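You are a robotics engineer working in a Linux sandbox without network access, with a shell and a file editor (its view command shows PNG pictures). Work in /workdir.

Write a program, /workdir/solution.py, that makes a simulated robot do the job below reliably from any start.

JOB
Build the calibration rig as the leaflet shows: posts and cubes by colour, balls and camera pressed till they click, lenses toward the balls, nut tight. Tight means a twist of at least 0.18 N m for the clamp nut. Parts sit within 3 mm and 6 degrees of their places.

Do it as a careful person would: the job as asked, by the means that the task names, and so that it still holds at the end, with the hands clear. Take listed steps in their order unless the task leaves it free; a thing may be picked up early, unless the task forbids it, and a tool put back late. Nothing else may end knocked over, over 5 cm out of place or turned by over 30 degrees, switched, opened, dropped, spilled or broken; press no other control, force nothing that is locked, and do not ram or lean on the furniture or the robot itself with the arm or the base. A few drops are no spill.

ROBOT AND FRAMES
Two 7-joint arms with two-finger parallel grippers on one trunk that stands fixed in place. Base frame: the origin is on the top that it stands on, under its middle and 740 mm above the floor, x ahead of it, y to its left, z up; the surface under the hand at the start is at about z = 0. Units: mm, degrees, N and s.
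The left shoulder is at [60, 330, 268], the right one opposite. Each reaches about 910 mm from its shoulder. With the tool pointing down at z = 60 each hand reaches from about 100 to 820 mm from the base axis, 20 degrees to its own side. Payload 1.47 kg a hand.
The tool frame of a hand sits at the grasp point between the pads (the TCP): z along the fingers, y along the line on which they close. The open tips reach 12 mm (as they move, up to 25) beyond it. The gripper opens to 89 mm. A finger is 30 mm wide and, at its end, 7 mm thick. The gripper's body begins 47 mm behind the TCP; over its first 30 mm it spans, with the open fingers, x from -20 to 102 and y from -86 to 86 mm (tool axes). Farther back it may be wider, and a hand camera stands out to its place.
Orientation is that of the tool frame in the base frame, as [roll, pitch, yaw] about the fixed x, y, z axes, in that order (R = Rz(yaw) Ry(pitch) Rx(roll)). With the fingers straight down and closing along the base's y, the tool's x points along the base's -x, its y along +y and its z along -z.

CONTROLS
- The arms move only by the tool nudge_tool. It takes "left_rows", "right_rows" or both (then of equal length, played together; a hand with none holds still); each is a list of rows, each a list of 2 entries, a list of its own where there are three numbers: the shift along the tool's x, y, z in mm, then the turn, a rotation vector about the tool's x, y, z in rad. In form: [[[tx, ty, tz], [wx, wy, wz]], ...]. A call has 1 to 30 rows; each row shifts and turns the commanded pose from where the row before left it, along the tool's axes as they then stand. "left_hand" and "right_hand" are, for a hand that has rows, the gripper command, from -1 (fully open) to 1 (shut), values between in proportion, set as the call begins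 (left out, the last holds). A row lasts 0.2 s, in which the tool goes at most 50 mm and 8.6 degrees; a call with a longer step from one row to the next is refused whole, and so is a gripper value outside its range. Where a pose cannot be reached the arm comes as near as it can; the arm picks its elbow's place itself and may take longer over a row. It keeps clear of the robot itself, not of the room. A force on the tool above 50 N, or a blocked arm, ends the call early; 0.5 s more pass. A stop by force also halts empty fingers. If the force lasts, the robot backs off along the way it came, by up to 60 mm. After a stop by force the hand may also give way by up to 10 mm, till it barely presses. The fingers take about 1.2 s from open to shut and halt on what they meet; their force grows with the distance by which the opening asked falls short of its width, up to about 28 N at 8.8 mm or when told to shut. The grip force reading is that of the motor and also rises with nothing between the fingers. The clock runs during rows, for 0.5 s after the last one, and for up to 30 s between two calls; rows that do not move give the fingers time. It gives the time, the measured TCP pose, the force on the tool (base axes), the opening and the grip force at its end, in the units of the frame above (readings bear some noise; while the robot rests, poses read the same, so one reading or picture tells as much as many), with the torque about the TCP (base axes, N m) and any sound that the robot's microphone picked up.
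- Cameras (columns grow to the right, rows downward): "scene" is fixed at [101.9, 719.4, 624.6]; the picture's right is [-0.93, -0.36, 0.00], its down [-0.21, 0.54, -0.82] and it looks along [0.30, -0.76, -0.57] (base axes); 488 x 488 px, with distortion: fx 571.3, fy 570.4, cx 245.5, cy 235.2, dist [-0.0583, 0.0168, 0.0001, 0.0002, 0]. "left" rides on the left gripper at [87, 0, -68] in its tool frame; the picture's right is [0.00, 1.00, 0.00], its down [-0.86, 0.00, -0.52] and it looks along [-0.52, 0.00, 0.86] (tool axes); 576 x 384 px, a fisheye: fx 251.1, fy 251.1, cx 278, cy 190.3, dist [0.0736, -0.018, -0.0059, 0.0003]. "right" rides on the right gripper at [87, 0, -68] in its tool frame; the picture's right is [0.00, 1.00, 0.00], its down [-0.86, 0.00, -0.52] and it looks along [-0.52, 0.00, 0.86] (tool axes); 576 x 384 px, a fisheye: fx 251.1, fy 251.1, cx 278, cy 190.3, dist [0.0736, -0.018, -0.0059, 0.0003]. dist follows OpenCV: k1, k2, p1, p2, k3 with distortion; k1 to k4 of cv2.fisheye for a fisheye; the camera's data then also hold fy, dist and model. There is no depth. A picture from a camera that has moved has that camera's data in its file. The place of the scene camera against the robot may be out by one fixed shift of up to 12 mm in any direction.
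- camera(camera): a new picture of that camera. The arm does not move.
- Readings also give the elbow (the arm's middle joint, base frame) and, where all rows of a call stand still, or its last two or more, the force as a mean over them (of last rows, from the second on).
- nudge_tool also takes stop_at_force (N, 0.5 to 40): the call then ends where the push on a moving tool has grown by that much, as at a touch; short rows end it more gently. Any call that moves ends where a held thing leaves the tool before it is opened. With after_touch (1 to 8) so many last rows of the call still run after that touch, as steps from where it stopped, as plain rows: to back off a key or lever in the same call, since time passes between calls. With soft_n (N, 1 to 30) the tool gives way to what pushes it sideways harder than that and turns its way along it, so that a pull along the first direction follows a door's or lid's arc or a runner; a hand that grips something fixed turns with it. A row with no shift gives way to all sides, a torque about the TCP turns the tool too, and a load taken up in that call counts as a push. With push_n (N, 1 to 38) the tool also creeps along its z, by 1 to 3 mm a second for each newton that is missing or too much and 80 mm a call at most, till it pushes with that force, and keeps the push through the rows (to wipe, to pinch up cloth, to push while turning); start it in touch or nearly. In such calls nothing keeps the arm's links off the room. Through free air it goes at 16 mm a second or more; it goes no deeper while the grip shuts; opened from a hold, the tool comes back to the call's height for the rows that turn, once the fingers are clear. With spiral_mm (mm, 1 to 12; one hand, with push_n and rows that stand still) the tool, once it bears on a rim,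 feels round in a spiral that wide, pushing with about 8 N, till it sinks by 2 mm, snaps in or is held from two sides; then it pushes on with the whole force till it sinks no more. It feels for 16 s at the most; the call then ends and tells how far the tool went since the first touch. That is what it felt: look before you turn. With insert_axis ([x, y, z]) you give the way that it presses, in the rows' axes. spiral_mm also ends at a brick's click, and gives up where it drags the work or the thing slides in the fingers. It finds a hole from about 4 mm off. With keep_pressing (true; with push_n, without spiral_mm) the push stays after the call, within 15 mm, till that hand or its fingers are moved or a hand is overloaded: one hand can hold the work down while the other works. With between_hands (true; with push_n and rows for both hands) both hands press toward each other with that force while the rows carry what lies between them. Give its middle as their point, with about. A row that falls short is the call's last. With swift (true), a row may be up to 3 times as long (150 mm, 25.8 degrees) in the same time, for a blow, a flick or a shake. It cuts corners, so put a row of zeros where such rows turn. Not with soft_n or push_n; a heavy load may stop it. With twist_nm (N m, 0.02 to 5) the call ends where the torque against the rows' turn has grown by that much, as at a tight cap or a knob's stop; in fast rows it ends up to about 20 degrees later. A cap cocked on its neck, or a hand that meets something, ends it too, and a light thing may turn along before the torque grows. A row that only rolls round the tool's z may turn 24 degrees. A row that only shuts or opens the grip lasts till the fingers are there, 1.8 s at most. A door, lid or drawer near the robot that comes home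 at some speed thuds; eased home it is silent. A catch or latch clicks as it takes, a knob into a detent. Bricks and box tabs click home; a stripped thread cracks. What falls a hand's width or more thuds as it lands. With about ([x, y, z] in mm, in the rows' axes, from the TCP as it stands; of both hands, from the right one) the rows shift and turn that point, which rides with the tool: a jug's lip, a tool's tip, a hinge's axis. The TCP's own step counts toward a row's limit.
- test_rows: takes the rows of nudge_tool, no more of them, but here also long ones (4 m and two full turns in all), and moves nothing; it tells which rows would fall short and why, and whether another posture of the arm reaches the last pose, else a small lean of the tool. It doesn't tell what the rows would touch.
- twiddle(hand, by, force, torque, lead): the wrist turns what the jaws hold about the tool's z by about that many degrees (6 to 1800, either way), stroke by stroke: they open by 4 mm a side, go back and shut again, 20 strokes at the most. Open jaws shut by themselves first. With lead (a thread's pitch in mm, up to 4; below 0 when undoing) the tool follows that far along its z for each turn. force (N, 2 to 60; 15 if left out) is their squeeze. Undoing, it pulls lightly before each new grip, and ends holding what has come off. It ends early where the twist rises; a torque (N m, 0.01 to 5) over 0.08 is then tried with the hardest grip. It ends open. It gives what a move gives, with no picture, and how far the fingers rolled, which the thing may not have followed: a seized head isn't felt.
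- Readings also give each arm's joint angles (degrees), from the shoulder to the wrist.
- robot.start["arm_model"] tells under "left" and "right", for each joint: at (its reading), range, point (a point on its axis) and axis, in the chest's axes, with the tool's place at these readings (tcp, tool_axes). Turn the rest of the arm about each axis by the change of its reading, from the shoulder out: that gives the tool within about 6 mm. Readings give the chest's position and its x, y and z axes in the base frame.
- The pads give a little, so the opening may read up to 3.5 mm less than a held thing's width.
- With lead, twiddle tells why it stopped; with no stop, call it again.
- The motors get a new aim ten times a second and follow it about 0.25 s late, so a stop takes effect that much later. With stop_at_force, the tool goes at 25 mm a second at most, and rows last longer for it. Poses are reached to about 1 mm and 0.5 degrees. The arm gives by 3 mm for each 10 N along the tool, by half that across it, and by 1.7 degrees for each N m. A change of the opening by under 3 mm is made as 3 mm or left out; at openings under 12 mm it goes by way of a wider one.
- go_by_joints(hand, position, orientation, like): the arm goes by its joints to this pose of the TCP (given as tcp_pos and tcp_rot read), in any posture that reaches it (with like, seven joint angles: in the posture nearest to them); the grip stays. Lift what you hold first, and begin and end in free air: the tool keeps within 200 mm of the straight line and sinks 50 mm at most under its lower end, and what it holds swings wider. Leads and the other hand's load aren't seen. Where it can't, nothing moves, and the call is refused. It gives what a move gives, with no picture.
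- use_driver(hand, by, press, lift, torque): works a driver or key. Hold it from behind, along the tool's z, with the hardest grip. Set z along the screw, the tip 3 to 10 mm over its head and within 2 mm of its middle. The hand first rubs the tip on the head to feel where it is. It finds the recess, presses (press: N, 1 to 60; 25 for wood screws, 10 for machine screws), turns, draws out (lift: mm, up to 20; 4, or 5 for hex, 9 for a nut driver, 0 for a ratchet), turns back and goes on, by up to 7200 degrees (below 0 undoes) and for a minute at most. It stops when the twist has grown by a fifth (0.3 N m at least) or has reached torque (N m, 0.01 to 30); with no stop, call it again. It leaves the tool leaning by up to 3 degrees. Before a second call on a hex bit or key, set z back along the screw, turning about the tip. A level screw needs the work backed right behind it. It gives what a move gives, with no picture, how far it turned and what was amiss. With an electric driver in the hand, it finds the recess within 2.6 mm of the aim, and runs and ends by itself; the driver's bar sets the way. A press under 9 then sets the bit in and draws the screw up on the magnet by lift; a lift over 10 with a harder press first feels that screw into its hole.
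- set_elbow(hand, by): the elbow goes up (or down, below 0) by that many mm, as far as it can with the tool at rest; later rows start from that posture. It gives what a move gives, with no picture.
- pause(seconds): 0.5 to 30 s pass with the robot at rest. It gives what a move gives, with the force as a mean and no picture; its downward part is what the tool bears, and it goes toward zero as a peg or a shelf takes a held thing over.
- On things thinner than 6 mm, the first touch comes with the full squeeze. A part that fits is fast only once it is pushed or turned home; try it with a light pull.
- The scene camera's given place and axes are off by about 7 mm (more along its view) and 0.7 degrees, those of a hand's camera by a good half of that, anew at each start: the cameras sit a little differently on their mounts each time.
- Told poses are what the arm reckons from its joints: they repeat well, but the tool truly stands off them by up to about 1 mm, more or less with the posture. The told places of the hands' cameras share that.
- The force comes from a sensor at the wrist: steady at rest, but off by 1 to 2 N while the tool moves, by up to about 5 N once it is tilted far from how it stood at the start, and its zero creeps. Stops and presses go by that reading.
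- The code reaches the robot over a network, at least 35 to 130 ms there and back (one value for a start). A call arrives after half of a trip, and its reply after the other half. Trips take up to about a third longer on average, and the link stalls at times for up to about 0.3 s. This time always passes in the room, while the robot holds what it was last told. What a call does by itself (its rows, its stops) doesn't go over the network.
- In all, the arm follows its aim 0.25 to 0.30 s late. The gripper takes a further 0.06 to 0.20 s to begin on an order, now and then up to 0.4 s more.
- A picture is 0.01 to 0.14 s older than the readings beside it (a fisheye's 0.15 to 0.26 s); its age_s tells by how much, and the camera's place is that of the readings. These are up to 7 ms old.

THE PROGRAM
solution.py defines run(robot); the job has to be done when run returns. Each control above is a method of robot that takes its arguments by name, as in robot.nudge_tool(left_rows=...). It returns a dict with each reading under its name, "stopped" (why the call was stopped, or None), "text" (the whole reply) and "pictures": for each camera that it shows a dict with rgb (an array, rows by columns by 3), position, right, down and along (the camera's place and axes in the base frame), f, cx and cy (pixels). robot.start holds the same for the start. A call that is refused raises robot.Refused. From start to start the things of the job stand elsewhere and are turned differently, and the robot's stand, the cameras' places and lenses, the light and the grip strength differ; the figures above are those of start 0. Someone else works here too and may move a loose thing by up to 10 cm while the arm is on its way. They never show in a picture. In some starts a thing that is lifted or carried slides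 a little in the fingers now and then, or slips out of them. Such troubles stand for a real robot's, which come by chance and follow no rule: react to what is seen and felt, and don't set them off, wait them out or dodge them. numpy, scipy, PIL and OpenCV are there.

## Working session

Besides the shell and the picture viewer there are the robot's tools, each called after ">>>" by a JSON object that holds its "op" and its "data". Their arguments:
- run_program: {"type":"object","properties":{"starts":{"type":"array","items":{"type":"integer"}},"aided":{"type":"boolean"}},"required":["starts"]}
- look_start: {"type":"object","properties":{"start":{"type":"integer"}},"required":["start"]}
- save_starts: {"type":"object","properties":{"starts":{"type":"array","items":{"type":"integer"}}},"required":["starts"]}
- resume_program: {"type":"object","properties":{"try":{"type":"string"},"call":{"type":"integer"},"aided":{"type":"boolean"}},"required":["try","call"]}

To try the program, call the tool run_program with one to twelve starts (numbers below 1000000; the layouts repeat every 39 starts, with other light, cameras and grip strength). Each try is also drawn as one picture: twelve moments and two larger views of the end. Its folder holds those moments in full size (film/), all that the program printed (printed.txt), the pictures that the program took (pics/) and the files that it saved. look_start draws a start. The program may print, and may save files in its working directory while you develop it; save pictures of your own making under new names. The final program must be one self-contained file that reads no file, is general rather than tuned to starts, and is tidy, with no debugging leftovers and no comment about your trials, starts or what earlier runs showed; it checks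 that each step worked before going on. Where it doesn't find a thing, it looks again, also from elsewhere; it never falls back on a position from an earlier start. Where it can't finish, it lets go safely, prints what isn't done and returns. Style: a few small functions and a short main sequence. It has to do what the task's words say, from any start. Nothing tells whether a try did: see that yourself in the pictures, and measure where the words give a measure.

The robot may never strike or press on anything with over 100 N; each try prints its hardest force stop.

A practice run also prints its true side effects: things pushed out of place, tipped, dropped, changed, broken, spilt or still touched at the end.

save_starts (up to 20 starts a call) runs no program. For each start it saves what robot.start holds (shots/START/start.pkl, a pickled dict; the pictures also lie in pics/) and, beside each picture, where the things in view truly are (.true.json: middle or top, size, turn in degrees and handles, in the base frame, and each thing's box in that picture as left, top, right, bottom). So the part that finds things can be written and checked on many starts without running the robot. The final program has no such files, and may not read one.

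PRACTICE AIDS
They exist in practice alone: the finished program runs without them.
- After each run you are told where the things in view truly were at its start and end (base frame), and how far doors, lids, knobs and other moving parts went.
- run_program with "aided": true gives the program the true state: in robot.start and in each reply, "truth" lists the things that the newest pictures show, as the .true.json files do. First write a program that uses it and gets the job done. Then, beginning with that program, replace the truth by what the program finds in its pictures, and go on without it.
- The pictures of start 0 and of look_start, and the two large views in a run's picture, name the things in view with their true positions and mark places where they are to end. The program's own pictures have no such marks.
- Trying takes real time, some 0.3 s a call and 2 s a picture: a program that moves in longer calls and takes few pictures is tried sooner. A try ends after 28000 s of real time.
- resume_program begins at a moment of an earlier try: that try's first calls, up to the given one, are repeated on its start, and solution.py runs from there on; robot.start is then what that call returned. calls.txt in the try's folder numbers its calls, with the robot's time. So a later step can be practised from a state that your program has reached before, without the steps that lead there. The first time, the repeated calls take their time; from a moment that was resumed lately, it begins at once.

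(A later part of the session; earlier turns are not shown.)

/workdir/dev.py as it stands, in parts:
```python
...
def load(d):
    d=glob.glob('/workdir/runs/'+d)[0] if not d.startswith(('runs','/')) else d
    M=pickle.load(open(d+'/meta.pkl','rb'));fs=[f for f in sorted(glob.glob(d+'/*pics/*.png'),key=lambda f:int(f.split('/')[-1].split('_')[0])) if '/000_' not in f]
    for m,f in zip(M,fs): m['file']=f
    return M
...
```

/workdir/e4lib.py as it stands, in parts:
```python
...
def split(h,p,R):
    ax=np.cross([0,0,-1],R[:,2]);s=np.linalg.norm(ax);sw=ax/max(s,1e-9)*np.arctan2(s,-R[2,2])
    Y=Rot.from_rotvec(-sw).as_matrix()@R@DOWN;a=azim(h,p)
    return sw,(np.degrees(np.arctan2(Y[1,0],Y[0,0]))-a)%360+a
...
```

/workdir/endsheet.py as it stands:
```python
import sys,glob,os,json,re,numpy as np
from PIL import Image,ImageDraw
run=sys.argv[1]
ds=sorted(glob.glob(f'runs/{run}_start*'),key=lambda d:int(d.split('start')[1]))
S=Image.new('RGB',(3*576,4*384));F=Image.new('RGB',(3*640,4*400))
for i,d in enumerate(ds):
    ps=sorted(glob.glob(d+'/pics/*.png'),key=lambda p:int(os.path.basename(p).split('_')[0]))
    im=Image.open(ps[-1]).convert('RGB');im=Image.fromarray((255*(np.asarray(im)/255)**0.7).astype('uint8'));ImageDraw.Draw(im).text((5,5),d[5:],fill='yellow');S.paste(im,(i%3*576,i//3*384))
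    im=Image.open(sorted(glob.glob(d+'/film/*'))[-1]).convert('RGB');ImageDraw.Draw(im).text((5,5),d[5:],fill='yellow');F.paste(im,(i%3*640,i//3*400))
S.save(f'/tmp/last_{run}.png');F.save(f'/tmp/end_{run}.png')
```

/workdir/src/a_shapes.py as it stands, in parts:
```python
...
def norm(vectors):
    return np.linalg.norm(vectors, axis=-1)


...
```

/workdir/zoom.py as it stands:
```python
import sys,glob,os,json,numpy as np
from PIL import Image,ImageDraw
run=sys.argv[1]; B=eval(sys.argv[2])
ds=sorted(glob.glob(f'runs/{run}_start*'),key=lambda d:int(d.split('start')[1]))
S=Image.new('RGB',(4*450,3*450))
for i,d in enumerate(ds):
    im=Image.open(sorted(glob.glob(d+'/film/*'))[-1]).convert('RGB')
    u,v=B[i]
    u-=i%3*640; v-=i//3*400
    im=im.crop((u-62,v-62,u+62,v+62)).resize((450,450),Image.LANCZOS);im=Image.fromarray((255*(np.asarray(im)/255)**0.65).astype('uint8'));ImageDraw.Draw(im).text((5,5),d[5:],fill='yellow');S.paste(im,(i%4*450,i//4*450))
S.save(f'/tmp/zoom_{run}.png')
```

View /tmp/ov.png

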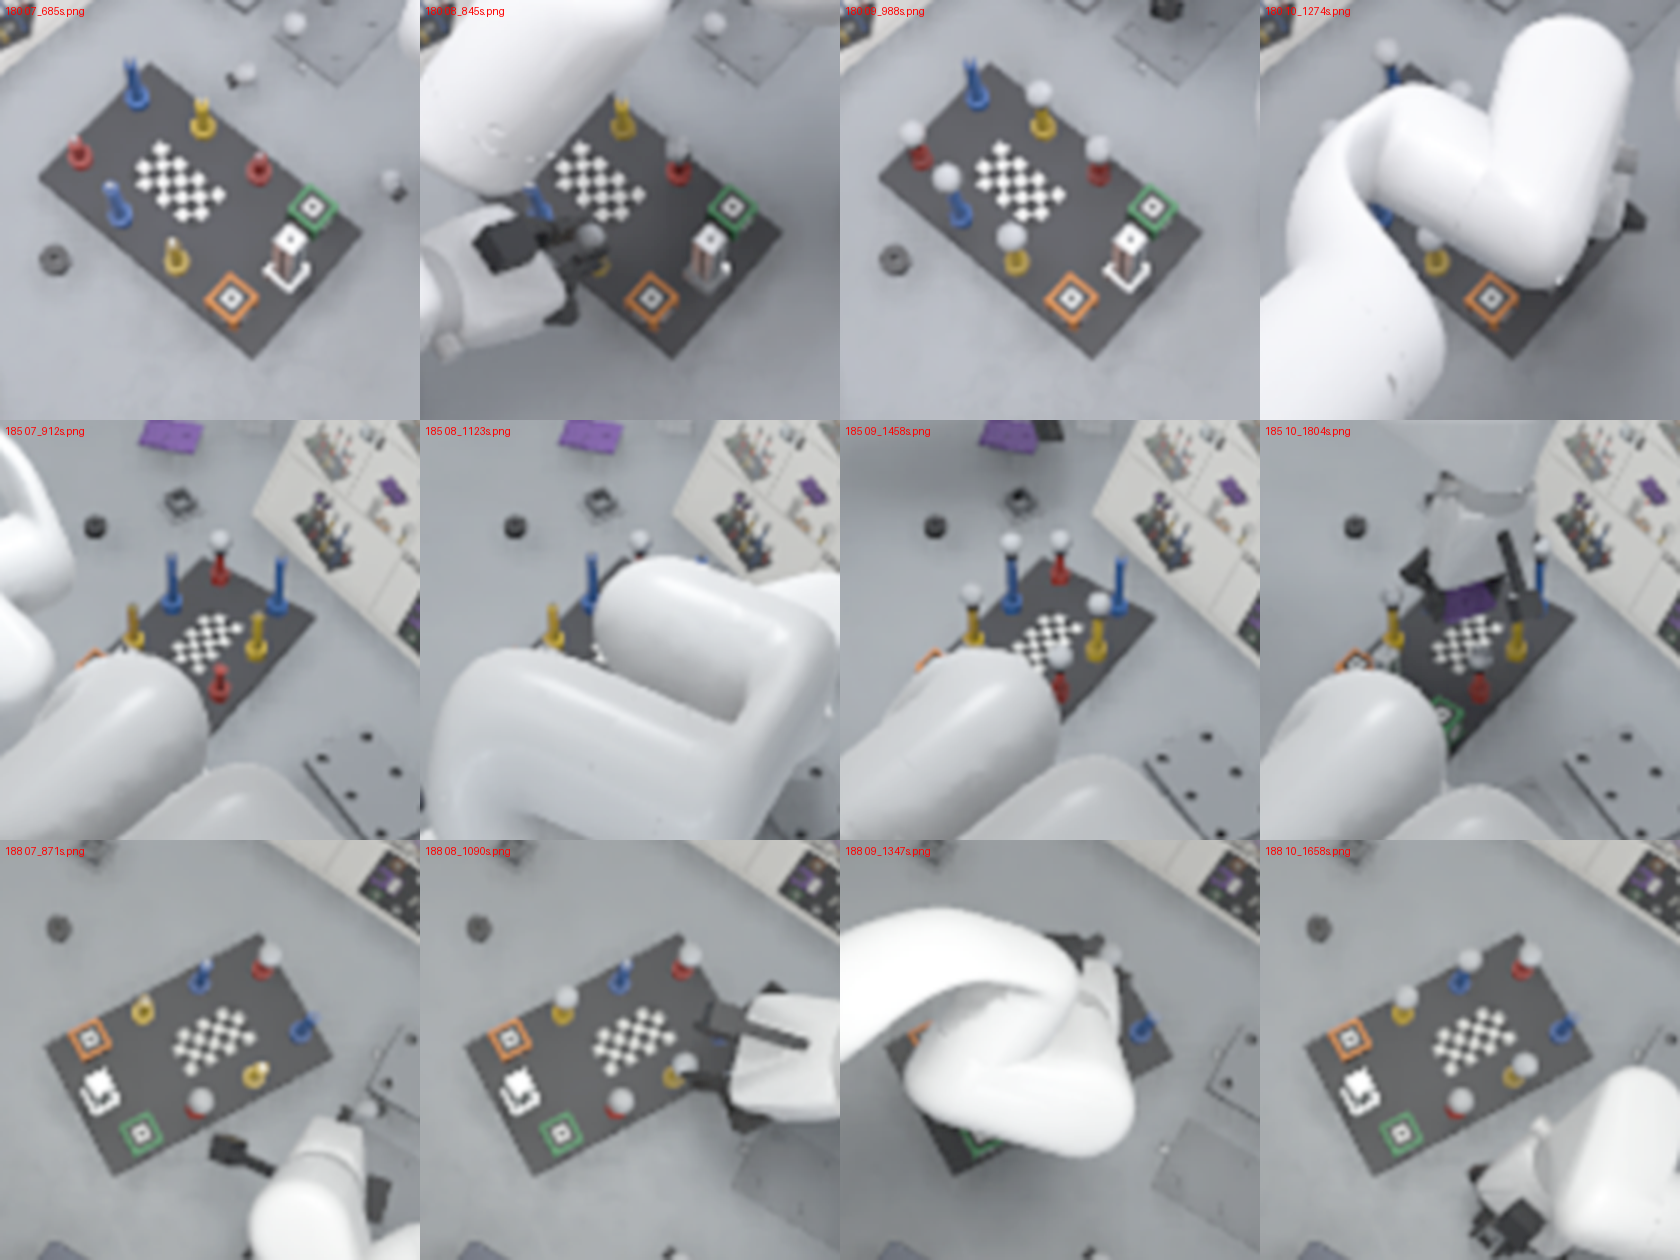

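>>> {"op": "run_program", "data": {"starts": [234,236,237,239,240,241,242,243,245,247,248,249]}}

```text
start 234: the program ran to its end; ended at 1636 s after 901 calls; force stops 0; side effects: none; picture: runs/046_start234/film.png
truly, at the start (base frame, mm): rig base middle [300.0, -13.0, 17.0], turned -16.0 degrees; red post middle [392.0, -342.0, 29.0], turned -90.0 degrees; yellow post middle [392.0, -238.0, 39.0], turned -90.0 degrees; blue post middle [448.0, -290.0, 49.0], turned -90.0 degrees; red post middle [392.0, -290.0, 29.0], turned -90.0 degrees; blue post middle [448.0, -342.0, 49.0], turned -90.0 degrees; yellow post middle [448.0, -238.0, 39.0], turned -90.0 degrees; green tag cube middle [274.0, 199.0, 17.0], turned -115.0 degrees; orange tag cube middle [396.0, 254.0, 17.0], turned -39.0 degrees; camera mast middle [460.0, 170.0, 66.0], turned -90.0 degrees; camera bracket middle [127.0, 208.0, 9.0], turned -114.0 degrees; marker ball middle [186.0, -163.0, 11.0], turned 66.0 degrees; marker ball middle [177.0, -215.0, 11.0], turned 77.0 degrees; marker ball middle [216.0, -321.0, 11.0], turned 2.0 degrees; marker ball middle [362.0, -236.0, 11.0], turned -21.0 degrees; marker ball middle [328.0, -290.0, 19.0], turned -90.0 degrees
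truly, at the end (base frame, mm): rig base middle [300.0, -13.0, 17.0], turned -16.0 degrees; red post middle [260.0, -62.0, 38.0], turned -105.0 degrees; yellow post middle [327.0, -81.0, 48.0], turned -24.0 degrees; blue post middle [359.0, 30.0, 58.0], turned -117.0 degrees; red post middle [420.0, -7.0, 38.0], turned -44.0 degrees; blue post middle [397.0, -84.0, 58.0], turned -3.0 degrees; yellow post middle [292.0, 49.0, 48.0], turned -17.0 degrees; green tag cube middle [197.0, -42.0, 29.0], turned 164.0 degrees; orange tag cube middle [230.0, 66.0, 29.0], turned 74.0 degrees; camera mast middle [198.0, 17.0, 75.0], turned -106.0 degrees; camera bracket middle [220.0, 11.0, 123.0], turned -17.0 degrees; marker ball middle [420.0, -7.0, 73.0], turned -121.0 degrees; marker ball middle [260.0, -62.0, 73.0], turned -151.0 degrees; marker ball middle [292.0, 49.0, 93.0], turned -151.0 degrees; marker ball middle [397.0, -84.0, 113.0], turned 62.0 degrees; marker ball middle [327.0, -81.0, 93.0], turned -119.0 degrees
Done: the rig is built.

start 236: the program ran to its end; ended at 1518 s after 873 calls; force stops 0; side effects: none; picture: runs/046_start236/film.png
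truly, at the start (base frame, mm): rig base middle [398.0, 86.0, 17.0], turned 99.0 degrees; red post middle [392.0, -242.0, 29.0], turned -90.0 degrees; yellow post middle [392.0, -138.0, 39.0], turned -90.0 degrees; blue post middle [448.0, -190.0, 49.0], turned -90.0 degrees; red post middle [392.0, -190.0, 29.0], turned -90.0 degrees; blue post middle [448.0, -242.0, 49.0], turned -90.0 degrees; yellow post middle [448.0, -138.0, 39.0], turned -90.0 degrees; green tag cube middle [266.0, 100.0, 17.0], turned -1.0 degrees; orange tag cube middle [234.0, 397.0, 17.0], turned -48.0 degrees; camera mast middle [460.0, 270.0, 66.0], turned -90.0 degrees; camera bracket middle [331.0, 350.0, 9.0], turned 133.0 degrees; marker ball middle [180.0, -71.0, 11.0], turned -55.0 degrees; marker ball middle [115.0, -124.0, 11.0], turned -177.0 degrees; marker ball middle [272.0, -342.0, 11.0], turned 119.0 degrees; marker ball middle [246.0, -43.0, 11.0], turned -97.0 degrees; marker ball middle [328.0, -190.0, 19.0], turned -90.0 degrees
truly, at the end (base frame, mm): rig base middle [398.0, 86.0, 17.0], turned 99.0 degrees; red post middle [459.0, 69.0, 38.0], turned 18.0 degrees; yellow post middle [344.0, 53.0, 48.0], turned -29.0 degrees; blue post middle [334.0, 122.0, 58.0], turned 54.0 degrees; red post middle [342.0, 192.0, 38.0], turned -17.0 degrees; blue post middle [421.0, 203.0, 58.0], turned -48.0 degrees; yellow post middle [449.0, 139.0, 48.0], turned -168.0 degrees; green tag cube middle [466.0, 5.0, 29.0], turned 99.0 degrees; orange tag cube middle [357.0, -12.0, 29.0], turned 99.0 degrees; camera mast middle [414.0, -20.0, 75.0], turned -172.0 degrees; camera bracket middle [410.0, 3.0, 123.0], turned 98.0 degrees; marker ball middle [344.0, 53.0, 93.0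], turned 113.0 degrees; marker ball middle [342.0, 192.0, 73.0], turned 113.0 degrees; marker ball middle [421.0, 203.0, 113.0], turned -158.0 degrees; marker ball middle [459.0, 69.0, 73.0], turned 60.0 degrees; marker ball middle [334.0, 122.0, 113.0], turned -60.0 degrees
Done: the rig is built.

start 237: the program ran to its end; ended at 1952 s after 1045 calls; force stops 0; side effects: none; picture: runs/046_start237/film.png
truly, at the start (base frame, mm): rig base middle [455.0, -55.0, 17.0], turned -89.0 degrees; red post middle [392.0, -342.0, 29.0], turned -90.0 degrees; yellow post middle [392.0, -238.0, 39.0], turned -90.0 degrees; blue post middle [448.0, -290.0, 49.0], turned -90.0 degrees; red post middle [392.0, -290.0, 29.0], turned -90.0 degrees; blue post middle [448.0, -342.0, 49.0], turned -90.0 degrees; yellow post middle [448.0, -238.0, 39.0], turned -90.0 degrees; green tag cube middle [246.0, 176.0, 17.0], turned -88.0 degrees; orange tag cube middle [327.0, 286.0, 17.0], turned 168.0 degrees; camera mast middle [460.0, 170.0, 66.0], turned -90.0 degrees; camera bracket middle [172.0, 30.0, 9.0], turned 125.0 degrees; marker ball middle [150.0, -260.0, 11.0], turned -127.0 degrees; marker ball middle [272.0, -290.0, 19.0], turned -90.0 degrees; marker ball middle [180.0, -321.0, 11.0], turned -14.0 degrees; marker ball middle [328.0, -238.0, 19.0], turned -90.0 degrees; marker ball middle [353.0, -324.0, 13.0], turned 85.0 degrees
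truly, at the end (base frame, mm): rig base middle [455.0, -55.0, 17.0], turned -89.0 degrees; red post middle [396.0, -31.0, 38.0], turned 48.0 degrees; yellow post middle [397.0, -101.0, 48.0], turned -37.0 degrees; blue post middle [416.0, -169.0, 58.0], turned -136.0 degrees; red post middle [496.0, -167.0, 38.0], turned -28.0 degrees; blue post middle [513.0, -99.0, 58.0], turned -156.0 degrees; yellow post middle [512.0, -29.0, 48.0], turned 34.0 degrees; green tag cube middle [397.0, 34.0, 29.0], turned -179.0 degrees; orange tag cube middle [509.0, 35.0, 29.0], turned 91.0 degrees; camera mast middle [453.0, 51.0, 75.0], turned -89.0 degrees; camera bracket middle [453.0, 29.0, 123.0], turned -90.0 degrees; marker ball middle [396.0, -31.0, 73.0], turned 106.0 degrees; marker ball middle [397.0, -101.0, 93.0], turned -53.0 degrees; marker ball middle [416.0, -169.0, 113.0], turned 166.0 degrees; marker ball middle [496.0, -167.0, 73.0], turned 171.0 degrees; marker ball middle [512.0, -29.0, 93.0], turned 103.0 degrees
Done: the rig is built.

start 239: the program ran to its end; ended at 1671 s after 912 calls; force stops 0; side effects: none; picture: runs/046_start239/film.png
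truly, at the start (base frame, mm): rig base middle [262.0, 9.0, 17.0], turned 173.0 degrees; red post middle [392.0, -242.0, 29.0], turned -90.0 degrees; yellow post middle [392.0, -138.0, 39.0], turned -90.0 degrees; blue post middle [448.0, -190.0, 49.0], turned -90.0 degrees; red post middle [392.0, -190.0, 29.0], turned -90.0 degrees; blue post middle [448.0, -242.0, 49.0], turned -90.0 degrees; yellow post middle [448.0, -138.0, 39.0], turned -90.0 degrees; green tag cube middle [285.0, 222.0, 17.0], turned -43.0 degrees; orange tag cube middle [239.0, 315.0, 17.0], turned 95.0 degrees; camera mast middle [460.0, 270.0, 66.0], turned -90.0 degrees; camera bracket middle [519.0, 470.0, 9.0], turned -10.0 degrees; marker ball middle [185.0, -134.0, 11.0], turned 93.0 degrees; marker ball middle [168.0, -210.0, 11.0], turned 93.0 degrees; marker ball middle [252.0, -342.0, 11.0], turned -123.0 degrees; marker ball middle [328.0, -138.0, 19.0], turned -90.0 degrees; marker ball middle [328.0, -190.0, 19.0], turned -90.0 degrees
truly, at the end (base frame, mm): rig base middle [262.0, 9.0, 17.0], turned 173.0 degrees; red post middle [294.0, 64.0, 38.0], turned 49.0 degrees; yellow post middle [281.0, -51.0, 48.0], turned 44.0 degrees; blue post middle [155.0, 62.0, 58.0], turned 73.0 degrees; red post middle [146.0, -17.0, 38.0], turned 51.0 degrees; blue post middle [211.0, -43.0, 58.0], turned -32.0 degrees; yellow post middle [224.0, 72.0, 48.0], turned 4.0 degrees; green tag cube middle [359.0, 54.0, 29.0], turned 83.0 degrees; orange tag cube middle [345.0, -57.0, 29.0], turned -7.0 degrees; camera mast middle [368.0, -3.0, 75.0], turned 173.0 degrees; camera bracket middle [346.0, -1.0, 123.0], turned 173.0 degrees; marker ball middle [224.0, 72.0, 93.0], turned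 -143.0 degrees; marker ball middle [281.0, -51.0, 93.0], turned -157.0 degrees; marker ball middle [294.0, 64.0, 73.0], turned 98.0 degrees; marker ball middle [146.0, -17.0, 73.0], turned -51.0 degrees; marker ball middle [211.0, -43.0, 113.0], turned -62.0 degrees
Done: the rig is built.

start 240: the program ran to its end; ended at 1990 s after 1055 calls; force stops 0; side effects: none; picture: runs/046_start240/film.png
truly, at the start (base frame, mm): rig base middle [268.0, 28.0, 17.0], turned 32.0 degrees; red post middle [392.0, -292.0, 29.0], turned -90.0 degrees; yellow post middle [392.0, -188.0, 39.0], turned -90.0 degrees; blue post middle [448.0, -240.0, 49.0], turned -90.0 degrees; red post middle [392.0, -240.0, 29.0], turned -90.0 degrees; blue post middle [448.0, -292.0, 49.0], turned -90.0 degrees; yellow post middle [448.0, -188.0, 39.0], turned -90.0 degrees; orange tag cube middle [249.0, 226.0, 17.0], turned 87.0 degrees; camera mast middle [460.0, 220.0, 66.0], turned -90.0 degrees; camera bracket middle [403.0, 310.0, 9.0], turned -26.0 degrees; marker ball middle [185.0, -179.0, 11.0], turned -1.0 degrees; marker ball middle [166.0, -242.0, 11.0], turned 72.0 degrees; marker ball middle [323.0, -356.0, 11.0], turned 3.0 degrees; marker ball middle [282.0, -146.0, 11.0], turned 94.0 degrees; marker ball middle [328.0, -240.0, 19.0], turned -90.0 degrees; marker ball middle [251.0, -366.0, 11.0], turned -155.0 degrees
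truly, at the end (base frame, mm): rig base middle [268.0, 28.0, 17.0], turned 32.0 degrees; yellow post middle [216.0, 64.0, 48.0], turned -44.0 degrees; blue post middle [385.0, 54.0, 58.0], turned -39.0 degrees; red post middle [277.0, -35.0, 38.0], turned 5.0 degrees; green tag cube middle [222.0, -67.0, 29.0], turned -148.0 degrees; orange tag cube middle [162.0, 28.0, 29.0], turned 122.0 degrees; camera mast middle [177.0, -28.0, 75.0], turned -148.0 degrees; camera bracket middle [196.0, -17.0, 123.0], turned 30.0 degrees; marker ball middle [343.0, 122.0, 73.0], turned -32.0 degrees; marker ball middle [385.0, 54.0, 113.0], turned -163.0 degrees; marker ball middle [277.0, -35.0, 73.0], turned -94.0 degrees; marker ball middle [216.0, 64.0, 93.0], turned -43.0 degrees; clamp nut middle [179.0, -27.0, 137.0], turned 14.0 degrees; stereo camera middle [215.0, -6.0, 142.0], turned 31.0 degrees
Done: the rig is built.

start 241: the program ran to its end; ended at 1768 s after 958 calls; force stops 0; side effects: none; picture: runs/046_start241/film.png
truly, at the start (base frame, mm): rig base middle [332.0, -14.0, 17.0], turned 164.0 degrees; red post middle [342.0, -342.0, 29.0], turned -90.0 degrees; yellow post middle [342.0, -238.0, 39.0], turned -90.0 degrees; blue post middle [398.0, -290.0, 49.0], turned -90.0 degrees; red post middle [342.0, -290.0, 29.0], turned -90.0 degrees; blue post middle [398.0, -342.0, 49.0], turned -90.0 degrees; yellow post middle [398.0, -238.0, 39.0], turned -90.0 degrees; green tag cube middle [125.0, 54.0, 17.0], turned 22.0 degrees; orange tag cube middle [109.0, 188.0, 17.0], turned -119.0 degrees; camera mast middle [410.0, 170.0, 66.0], turned -90.0 degrees; camera bracket middle [364.0, 248.0, 9.0], turned 117.0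 degrees; marker ball middle [214.0, -177.0, 11.0], turned 23.0 degrees; marker ball middle [222.0, -290.0, 19.0], turned -90.0 degrees; marker ball middle [115.0, -224.0, 11.0], turned 42.0 degrees; marker ball middle [278.0, -238.0, 19.0], turned -90.0 degrees; marker ball middle [278.0, -290.0, 19.0], turned -90.0 degrees
truly, at the end (base frame, mm): rig base middle [332.0, -14.0, 17.0], turned 164.0 degrees; yellow post middle [340.0, -77.0, 48.0], turned -77.0 degrees; blue post middle [234.0, 54.0, 58.0], turned -87.0 degrees; red post middle [371.0, 35.0, 38.0], turned -102.0 degrees; green tag cube middle [433.0, 15.0, 29.0], turned 75.0 degrees; orange tag cube middle [404.0, -92.0, 29.0], turned 165.0 degrees; camera mast middle [434.0, -43.0, 75.0], turned -106.0 degrees; camera bracket middle [413.0, -37.0, 123.0], turned 164.0 degrees; marker ball middle [212.0, -22.0, 73.0], turned -96.0 degrees; marker ball middle [340.0, -77.0, 93.0], turned -155.0 degrees; marker ball middle [234.0, 54.0, 113.0], turned -149.0 degrees; marker ball middle [371.0, 35.0, 73.0], turned -115.0 degrees; clamp nut middle [433.0, -43.0, 137.0], turned -118.0 degrees; stereo camera middle [392.0, -31.0, 142.0], turned 164.0 degrees; leaflet middle [621.0, -107.0, 133.0], turned -90.0 degrees
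mast: it has moved
Done: the rig is built.

start 242: the program ran to its end; ended at 2420 s after 1307 calls; force stops 0; side effects: none; picture: runs/046_start242/film.png
truly, at the start (base frame, mm): rig base middle [358.0, 227.0, 17.0], turned -97.0 degrees; red post middle [342.0, -92.0, 29.0], turned -90.0 degrees; yellow post middle [342.0, 12.0, 39.0], turned -90.0 degrees; blue post middle [398.0, -40.0, 49.0], turned -90.0 degrees; red post middle [342.0, -40.0, 29.0], turned -90.0 degrees; blue post middle [398.0, -92.0, 49.0], turned -90.0 degrees; yellow post middle [398.0, 12.0, 39.0], turned -90.0 degrees; green tag cube middle [189.0, 356.0, 17.0], turned -42.0 degrees; orange tag cube middle [120.0, 582.0, 17.0], turned -28.0 degrees; camera mast middle [410.0, 420.0, 66.0], turned -90.0 degrees; camera bracket middle [340.0, 556.0, 9.0], turned -124.0 degrees; marker ball middle [132.0, 190.0, 11.0], turned -102.0 degrees; marker ball middle [4.0, 97.0, 11.0], turned -67.0 degrees; marker ball middle [223.0, 154.0, 11.0], turned -139.0 degrees; marker ball middle [278.0, -40.0, 19.0], turned -90.0 degrees; marker ball middle [204.0, -149.0, 11.0], turned 73.0 degrees
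truly, at the end (base frame, mm): rig base middle [358.0, 227.0, 17.0], turned -97.0 degrees; red post middle [304.0, 259.0, 38.0], turned -14.0 degrees; yellow post middle [419.0, 245.0, 48.0], turned -22.0 degrees; red post middle [384.0, 110.0, 38.0], turned -156.0 degrees; blue post middle [304.0, 121.0, 58.0], turned -19.0 degrees; yellow post middle [295.0, 190.0, 48.0], turned -142.0 degrees; green tag cube middle [314.0, 323.0, 29.0], turned 173.0 degrees; orange tag cube middle [425.0, 309.0, 29.0], turned 173.0 degrees; camera mast middle [372.0, 333.0, 75.0], turned -97.0 degrees; camera bracket middle [369.0, 311.0, 123.0], turned -98.0 degrees; marker ball middle [419.0, 245.0, 93.0], turned 45.0 degrees; marker ball middle [304.0, 121.0, 113.0], turned -126.0 degrees; marker ball middle [410.0, 175.0, 113.0], turned -141.0 degrees; marker ball middle [304.0, 259.0, 73.0], turned 158.0 degrees; marker ball middle [295.0, 190.0, 93.0], turned -85.0 degrees; marker ball middle [384.0, 110.0, 73.0], turned -156.0 degrees
ball: it slipped out of the fingers
ball: it slipped out of the fingers
ball: the arm has no free way
Done: the rig is built.

start 243: the program ran to its end; ended at 2905 s after 1621 calls; force stops 0; side effects: none; picture: runs/046_start243/film.png
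truly, at the start (base frame, mm): rig base middle [424.0, 27.0, 17.0], turned 4.0 degrees; red post middle [392.0, -292.0, 29.0], turned -90.0 degrees; yellow post middle [392.0, -188.0, 39.0], turned -90.0 degrees; blue post middle [448.0, -240.0, 49.0], turned -90.0 degrees; red post middle [392.0, -240.0, 29.0], turned -90.0 degrees; blue post middle [448.0, -292.0, 49.0], turned -90.0 degrees; yellow post middle [448.0, -188.0, 39.0], turned -90.0 degrees; green tag cube middle [269.0, 230.0, 17.0], turned -80.0 degrees; orange tag cube middle [200.0, 302.0, 17.0], turned -33.0 degrees; camera mast middle [460.0, 220.0, 66.0], turned -90.0 degrees; camera bracket middle [184.0, 142.0, 9.0], turned -89.0 degrees; marker ball middle [154.0, -58.0, 11.0], turned -145.0 degrees; marker ball middle [272.0, -240.0, 19.0], turned -90.0 degrees; marker ball middle [159.0, -208.0, 11.0], turned 134.0 degrees; marker ball middle [326.0, -111.0, 11.0], turned -172.0 degrees; marker ball middle [328.0, -240.0, 19.0], turned -90.0 degrees
truly, at the end (base frame, mm): rig base middle [424.0, 27.0, 17.0], turned 4.0 degrees; red post middle [403.0, -32.0, 38.0], turned 7.0 degrees; yellow post middle [395.0, 83.0, 48.0], turned -34.0 degrees; red post middle [533.0, 76.0, 38.0], turned -122.0 degrees; blue post middle [539.0, -4.0, 58.0], turned -22.0 degrees; yellow post middle [473.0, -28.0, 48.0], turned -105.0 degrees; green tag cube middle [339.0, -35.0, 29.0], turned -175.0 degrees; orange tag cube middle [331.0, 77.0, 29.0], turned 4.0 degrees; camera mast middle [318.0, 20.0, 75.0], turned -86.0 degrees; camera bracket middle [340.0, 21.0, 123.0], turned 4.0 degrees; marker ball middle [533.0, 76.0, 73.0], turned 5.0 degrees; marker ball middle [539.0, -4.0, 113.0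], turned 24.0 degrees; marker ball middle [395.0, 83.0, 93.0], turned -159.0 degrees; marker ball middle [403.0, -32.0, 73.0], turned -161.0 degrees; marker ball middle [473.0, -28.0, 93.0], turned -112.0 degrees; marker ball middle [465.0, 88.0, 113.0], turned -175.0 degrees
ball: it isn't where it was seen
Done: the rig is built.

start 245: the program ran to its end; ended at 1830 s after 1009 calls; force stops 0; side effects: none; picture: runs/046_start245/film.png
truly, at the start (base frame, mm): rig base middle [462.0, -91.0, 17.0], turned -93.0 degrees; red post middle [392.0, -392.0, 29.0], turned -90.0 degrees; yellow post middle [392.0, -288.0, 39.0], turned -90.0 degrees; blue post middle [448.0, -340.0, 49.0], turned -90.0 degrees; red post middle [392.0, -340.0, 29.0], turned -90.0 degrees; blue post middle [448.0, -392.0, 49.0], turned -90.0 degrees; yellow post middle [448.0, -288.0, 39.0], turned -90.0 degrees; green tag cube middle [268.0, 77.0, 17.0], turned 0.0 degrees; orange tag cube middle [348.0, 295.0, 17.0], turned 22.0 degrees; camera mast middle [460.0, 120.0, 66.0], turned -90.0 degrees; camera bracket middle [133.0, 7.0, 9.0], turned 39.0 degrees; marker ball middle [246.0, -99.0, 11.0], turned -26.0 degrees; marker ball middle [272.0, -340.0, 19.0], turned -90.0 degrees; marker ball middle [216.0, -441.0, 11.0], turned 101.0 degrees; marker ball middle [323.0, -216.0, 11.0], turned 38.0 degrees; marker ball middle [328.0, -340.0, 19.0], turned -90.0 degrees
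truly, at the end (base frame, mm): rig base middle [462.0, -91.0, 17.0], turned -93.0 degrees; red post middle [405.0, -63.0, 38.0], turned -39.0 degrees; yellow post middle [401.0, -133.0, 48.0], turned -74.0 degrees; blue post middle [517.0, -140.0, 58.0], turned 37.0 degrees; red post middle [495.0, -206.0, 38.0], turned -91.0 degrees; blue post middle [415.0, -202.0, 58.0], turned 51.0 degrees; yellow post middle [521.0, -70.0, 48.0], turned 25.0 degrees; green tag cube middle [411.0, 1.0, 29.0], turned -93.0 degrees; orange tag cube middle [522.0, -4.0, 29.0], turned -3.0 degrees; camera mast middle [468.0, 15.0, 75.0], turned -3.0 degrees; camera bracket middle [467.0, -8.0, 123.0], turned -93.0 degrees; marker ball middle [495.0, -206.0, 73.0], turned -168.0 degrees; marker ball middle [521.0, -70.0, 93.0], turned -122.0 degrees; marker ball middle [517.0, -140.0, 113.0], turned 42.0 degrees; marker ball middle [405.0, -63.0, 73.0], turned 57.0 degrees; marker ball middle [401.0, -133.0, 93.0], turned -66.0 degrees
camera: it has moved
camera: it isn't where it was seen
Done: the rig is built.

start 247: the program ran to its end; ended at 2249 s after 1209 calls; force stops 0; side effects: none; picture: runs/046_start247/film.png
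truly, at the start (base frame, mm): rig base middle [332.0, 50.0, 17.0], turned -154.0 degrees; red post middle [392.0, -242.0, 29.0], turned -90.0 degrees; yellow post middle [392.0, -138.0, 39.0], turned -90.0 degrees; blue post middle [448.0, -190.0, 49.0], turned -90.0 degrees; red post middle [392.0, -190.0, 29.0], turned -90.0 degrees; blue post middle [448.0, -242.0, 49.0], turned -90.0 degrees; yellow post middle [448.0, -138.0, 39.0], turned -90.0 degrees; green tag cube middle [239.0, 273.0, 17.0], turned 179.0 degrees; orange tag cube middle [395.0, 312.0, 17.0], turned -174.0 degrees; camera mast middle [460.0, 270.0, 66.0], turned -90.0 degrees; camera bracket middle [558.0, 388.0, 9.0], turned -68.0 degrees; marker ball middle [156.0, -203.0, 11.0], turned 78.0 degrees; marker ball middle [136.0, -88.0, 11.0], turned 14.0 degrees; marker ball middle [162.0, -284.0, 11.0], turned 46.0 degrees; marker ball middle [328.0, -138.0, 19.0], turned -90.0 degrees; marker ball middle [328.0, -190.0, 19.0], turned -90.0 degrees
truly, at the end (base frame, mm): rig base middle [331.0, 50.0, 17.0], turned -154.0 degrees; red post middle [328.0, 113.0, 38.0], turned -125.0 degrees; yellow post middle [380.0, 9.0, 48.0], turned -49.0 degrees; blue post middle [212.0, 37.0, 58.0], turned -32.0 degrees; red post middle [247.0, -35.0, 38.0], turned -88.0 degrees; blue post middle [317.0, -22.0, 58.0], turned -125.0 degrees; yellow post middle [266.0, 83.0, 48.0], turned -145.0 degrees; green tag cube middle [388.0, 140.0, 29.0], turned 26.0 degrees; orange tag cube middle [436.0, 39.0, 29.0], turned -155.0 degrees; camera mast middle [427.0, 97.0, 75.0], turned -64.0 degrees; camera bracket middle [407.0, 87.0, 123.0], turned -154.0 degrees; marker ball middle [380.0, 9.0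, 93.0], turned -168.0 degrees; marker ball middle [266.0, 83.0, 93.0], turned -64.0 degrees; marker ball middle [328.0, 113.0, 73.0], turned 102.0 degrees; marker ball middle [247.0, -35.0, 73.0], turned -120.0 degrees; marker ball middle [212.0, 37.0, 113.0], turned -148.0 degrees
ball: no grip reaches it
ball: no grip reaches it
ball: no grip reaches it
ball: no grip reaches it
ball: it isn't where it was seen
Done: the rig is built.

start 248: the program ran to its end; ended at 2461 s after 1303 calls; force stops 0; side effects: none; picture: runs/046_start248/film.png
truly, at the start (base frame, mm): rig base middle [283.0, 115.0, 17.0], turned 5.0 degrees; red post middle [292.0, -242.0, 29.0], turned -90.0 degrees; yellow post middle [292.0, -138.0, 39.0], turned -90.0 degrees; blue post middle [348.0, -190.0, 49.0], turned -90.0 degrees; red post middle [292.0, -190.0, 29.0], turned -90.0 degrees; blue post middle [348.0, -242.0, 49.0], turned -90.0 degrees; yellow post middle [348.0, -138.0, 39.0], turned -90.0 degrees; green tag cube middle [36.0, 152.0, 17.0], turned 54.0 degrees; orange tag cube middle [275.0, 410.0, 17.0], turned -96.0 degrees; camera mast middle [360.0, 270.0, 66.0], turned -90.0 degrees; camera bracket middle [112.0, 447.0, 9.0], turned -71.0 degrees; marker ball middle [105.0, 47.0, 11.0], turned -108.0 degrees; marker ball middle [67.0, -225.0, 11.0], turned -75.0 degrees; marker ball middle [232.0, -312.0, 11.0], turned -17.0 degrees; marker ball middle [228.0, -138.0, 19.0], turned -90.0 degrees; marker ball middle [228.0, -190.0, 19.0], turned -90.0 degrees
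truly, at the end (base frame, mm): rig base middle [283.0, 115.0, 17.0], turned 5.0 degrees; red post middle [263.0, 55.0, 38.0], turned 24.0 degrees; yellow post middle [333.0, 61.0, 48.0], turned -130.0 degrees; blue post middle [399.0, 85.0, 58.0], turned 46.0 degrees; red post middle [392.0, 165.0, 38.0], turned 115.0 degrees; blue post middle [322.0, 177.0, 58.0], turned 15.0 degrees; yellow post middle [253.0, 170.0, 48.0], turned -42.0 degrees; green tag cube middle [198.0, 51.0, 29.0], turned 6.0 degrees; orange tag cube middle [189.0, 163.0, 29.0], turned -85.0 degrees; camera mast middle [177.0, 105.0, 75.0], turned -175.0 degrees; camera bracket middle [199.0, 107.0, 123.0], turned 5.0 degrees; marker ball middle [392.0, 165.0, 73.0], turned -9.0 degrees; marker ball middle [399.0, 85.0, 113.0], turned 165.0 degrees; marker ball middle [322.0, 177.0, 113.0], turned 140.0 degrees; marker ball middle [263.0, 55.0, 73.0], turned -5.0 degrees; marker ball middle [333.0, 61.0, 93.0], turned -73.0 degrees
blue post: it slipped out of the fingers
red post: it slipped out of the fingers
Done: the rig is built.

start 249: the program ran to its end; ended at 1571 s after 879 calls; force stops 0; side effects: none; picture: runs/046_start249/film.png
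truly, at the start (base frame, mm): rig base middle [378.0, -30.0, 17.0], turned -89.0 degrees; red post middle [392.0, -342.0, 29.0], turned -90.0 degrees; yellow post middle [392.0, -238.0, 39.0], turned -90.0 degrees; blue post middle [448.0, -290.0, 49.0], turned -90.0 degrees; red post middle [392.0, -290.0, 29.0], turned -90.0 degrees; blue post middle [448.0, -342.0, 49.0], turned -90.0 degrees; yellow post middle [448.0, -238.0, 39.0], turned -90.0 degrees; green tag cube middle [192.0, 198.0, 17.0], turned 147.0 degrees; orange tag cube middle [191.0, 289.0, 17.0], turned -114.0 degrees; camera mast middle [460.0, 170.0, 66.0], turned -90.0 degrees; camera bracket middle [210.0, -59.0, 9.0], turned 116.0 degrees; marker ball middle [188.0, -190.0, 11.0], turned 78.0 degrees; marker ball middle [113.0, -199.0, 11.0], turned 25.0 degrees; marker ball middle [326.0, -460.0, 11.0], turned 145.0 degrees; marker ball middle [328.0, -238.0, 19.0], turned -90.0 degrees; marker ball middle [490.0, -225.0, 11.0], turned 35.0 degrees
truly, at the end (base frame, mm): rig base middle [378.0, -30.0, 17.0], turned -89.0 degrees; red post middle [320.0, -6.0, 38.0], turned 35.0 degrees; yellow post middle [436.0, -4.0, 48.0], turned -119.0 degrees; blue post middle [437.0, -74.0, 58.0], turned -100.0 degrees; red post middle [420.0, -143.0, 38.0], turned -2.0 degrees; blue post middle [341.0, -144.0, 58.0], turned -91.0 degrees; yellow post middle [321.0, -76.0, 48.0], turned -48.0 degrees; green tag cube middle [321.0, 59.0, 29.0], turned -1.0 degrees; orange tag cube middle [433.0, 61.0, 29.0], turned -179.0 degrees; camera mast middle [376.0, 76.0, 75.0], turned -179.0 degrees; camera bracket middle [376.0, 54.0, 123.0], turned -89.0 degrees; marker ball middle [420.0,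 -143.0, 73.0], turned -164.0 degrees; marker ball middle [320.0, -6.0, 73.0], turned 76.0 degrees; marker ball middle [437.0, -74.0, 113.0], turned -164.0 degrees; marker ball middle [436.0, -4.0, 93.0], turned -65.0 degrees; marker ball middle [321.0, -76.0, 93.0], turned 46.0 degrees
Done: the rig is built.
```

```bash
cd /workdir && python endsheet.py 046
```

```text
(no output)
```

View /tmp/end_046.png

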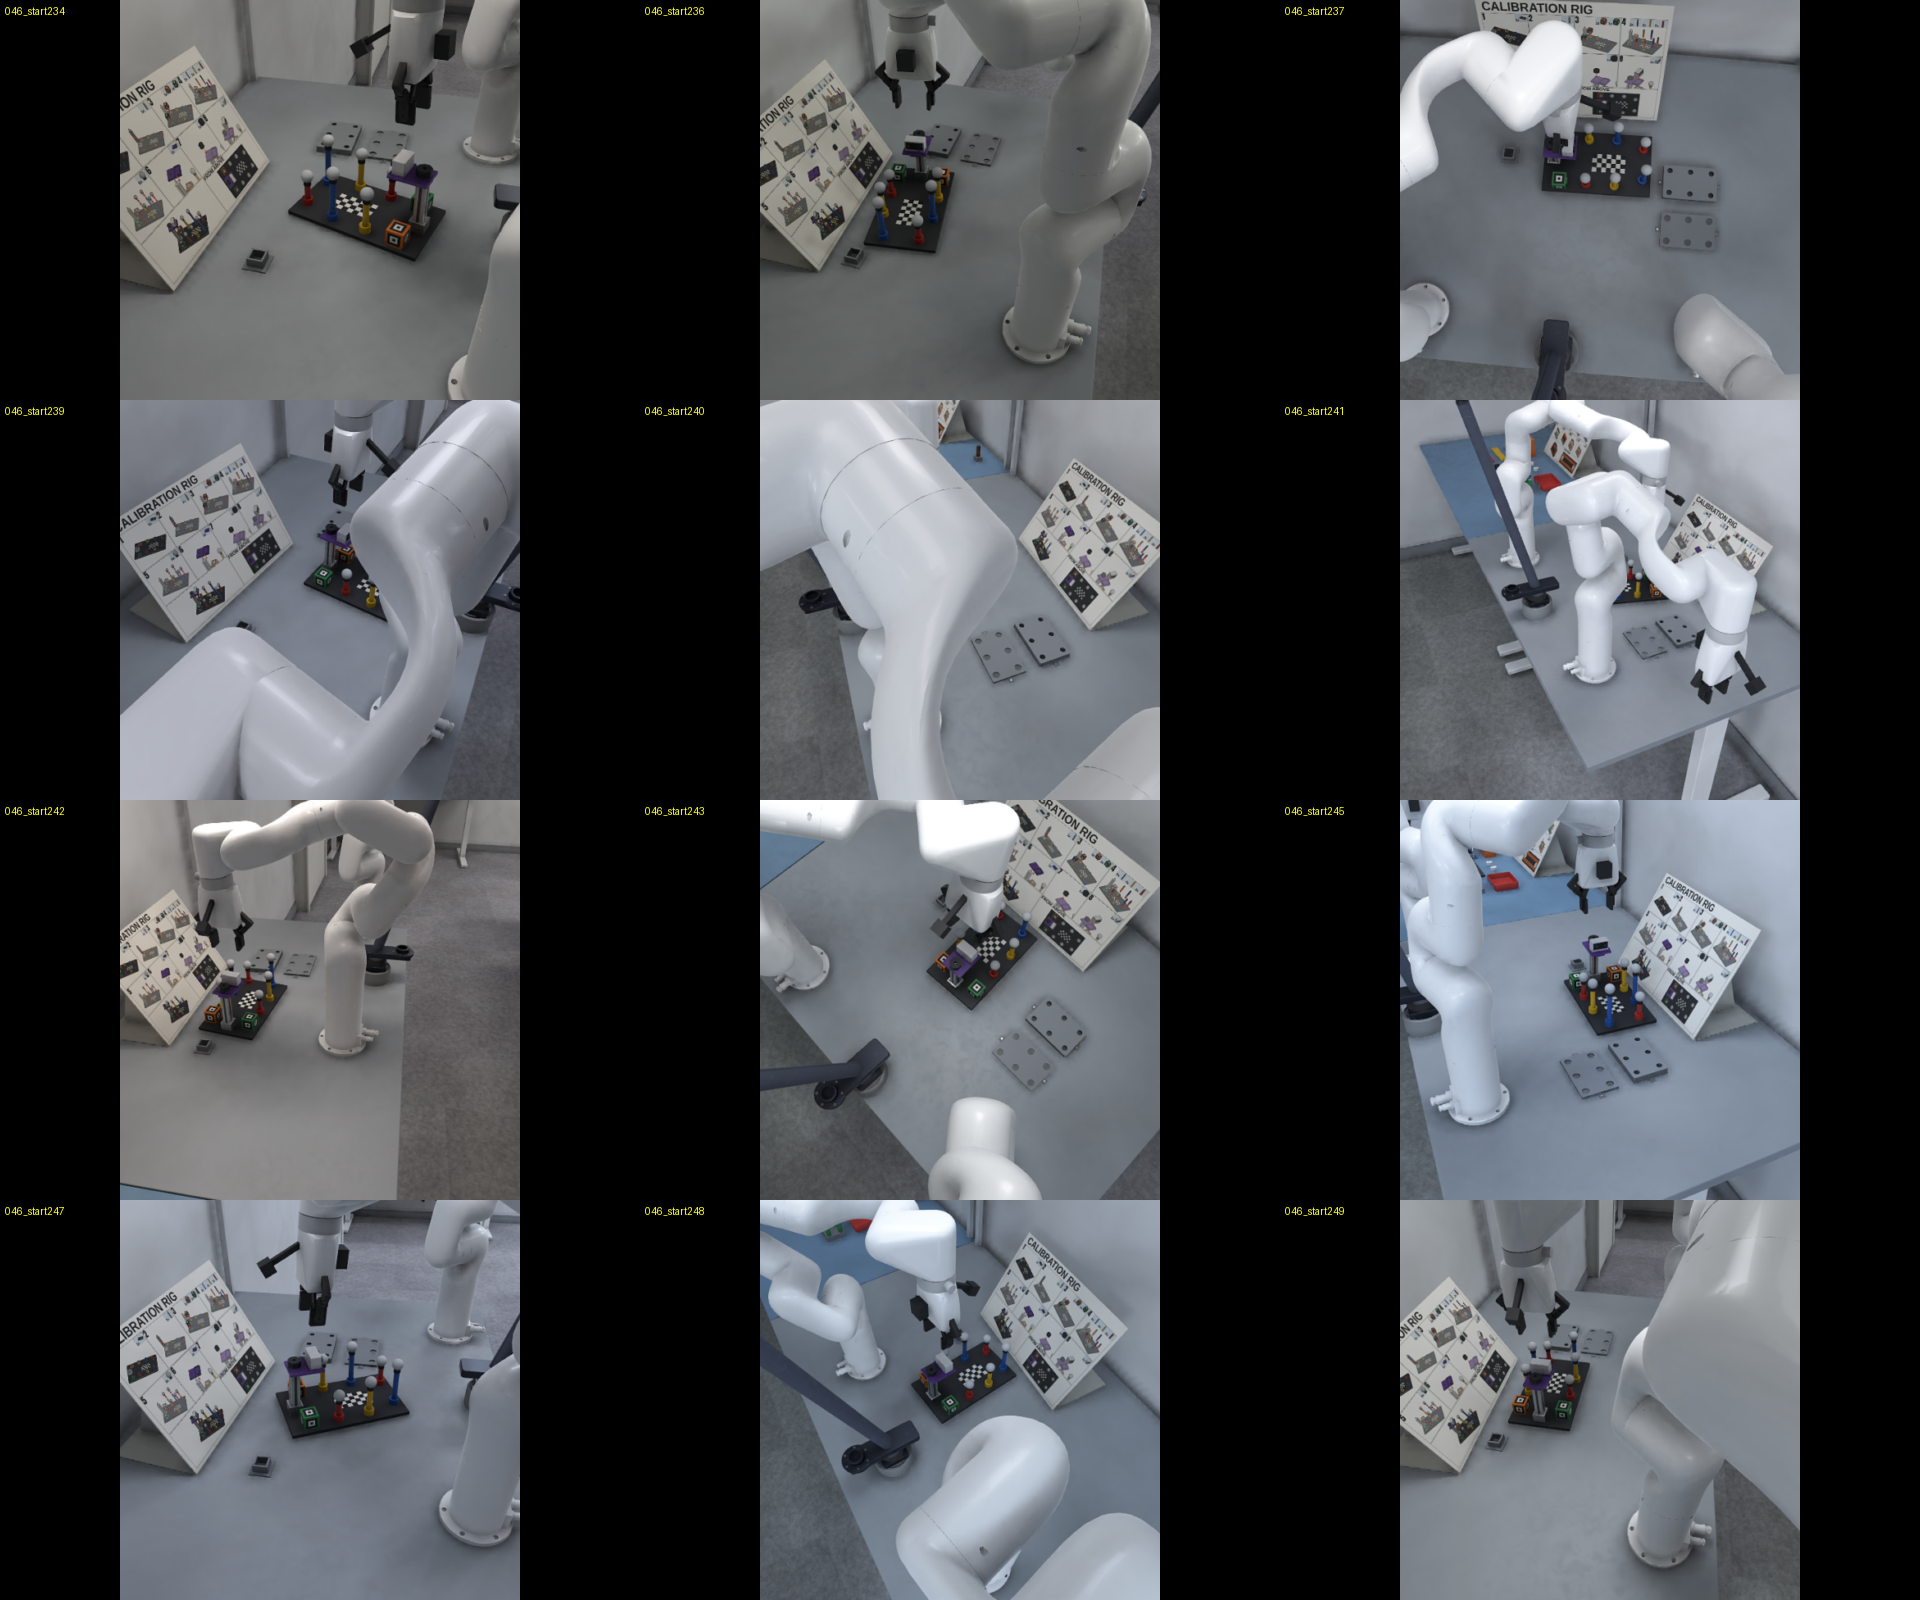

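```bash
cd /workdir && python zoom.py 046 "[(372,195),(915,190),(1598,160),(345,570),(900,580),(1635,580),(243,990),(980,960),(1610,985),(345,1385),(965,1375),(1550,1380)]"
cat > late.py <<'EOF'
import glob,os,sys,numpy as np
from PIL import Image,ImageDraw
num=lambda p:int(os.path.basename(p).split('_')[0])
run=sys.argv[1]; items=eval(sys.argv[2])
import json
S=Image.new('RGB',(3*576,len(items)*384))
for r,(s,base) in enumerate(items):
    ps=sorted(glob.glob(f'runs/{run}_start{s}/pics/*.png'),key=num)[-22:]
    sc=[]
    for p in ps:
        j=json.load(open(p[:-4]+'.json'))
        d=np.array(list(base)+[60.])-np.array(j['position']);n=np.linalg.norm(d)
        sc.append((np.degrees(np.arccos(d@np.array(j['along'])/n))+abs(n-300)/12,p))
    best=sorted([p for _,p in sorted(sc[:-1])[:2]],key=num)+[ps[-1]]
    for c,p in enumerate(best):
        im=Image.open(p).convert('RGB').resize((576,384));im=Image.fromarray((255*(np.asarray(im)/255)**0.7).astype('uint8'));ImageDraw.Draw(im).text((5,5),f'{s} '+os.path.basename(p),fill='yellow');S.paste(im,(c*576,r*384))
S.save(f'/tmp/late_{run}.png')
EOF
python late.py 046 "[(239,(262,9)),(240,(268,28)),(241,(332,-14)),(243,(424,27))]"
```

```text
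/workdir/late.py:13: RuntimeWarning: invalid value encountered in arccos
  sc.append((np.degrees(np.arccos(d@np.array(j['along'])/n))+abs(n-300)/12,p))
```

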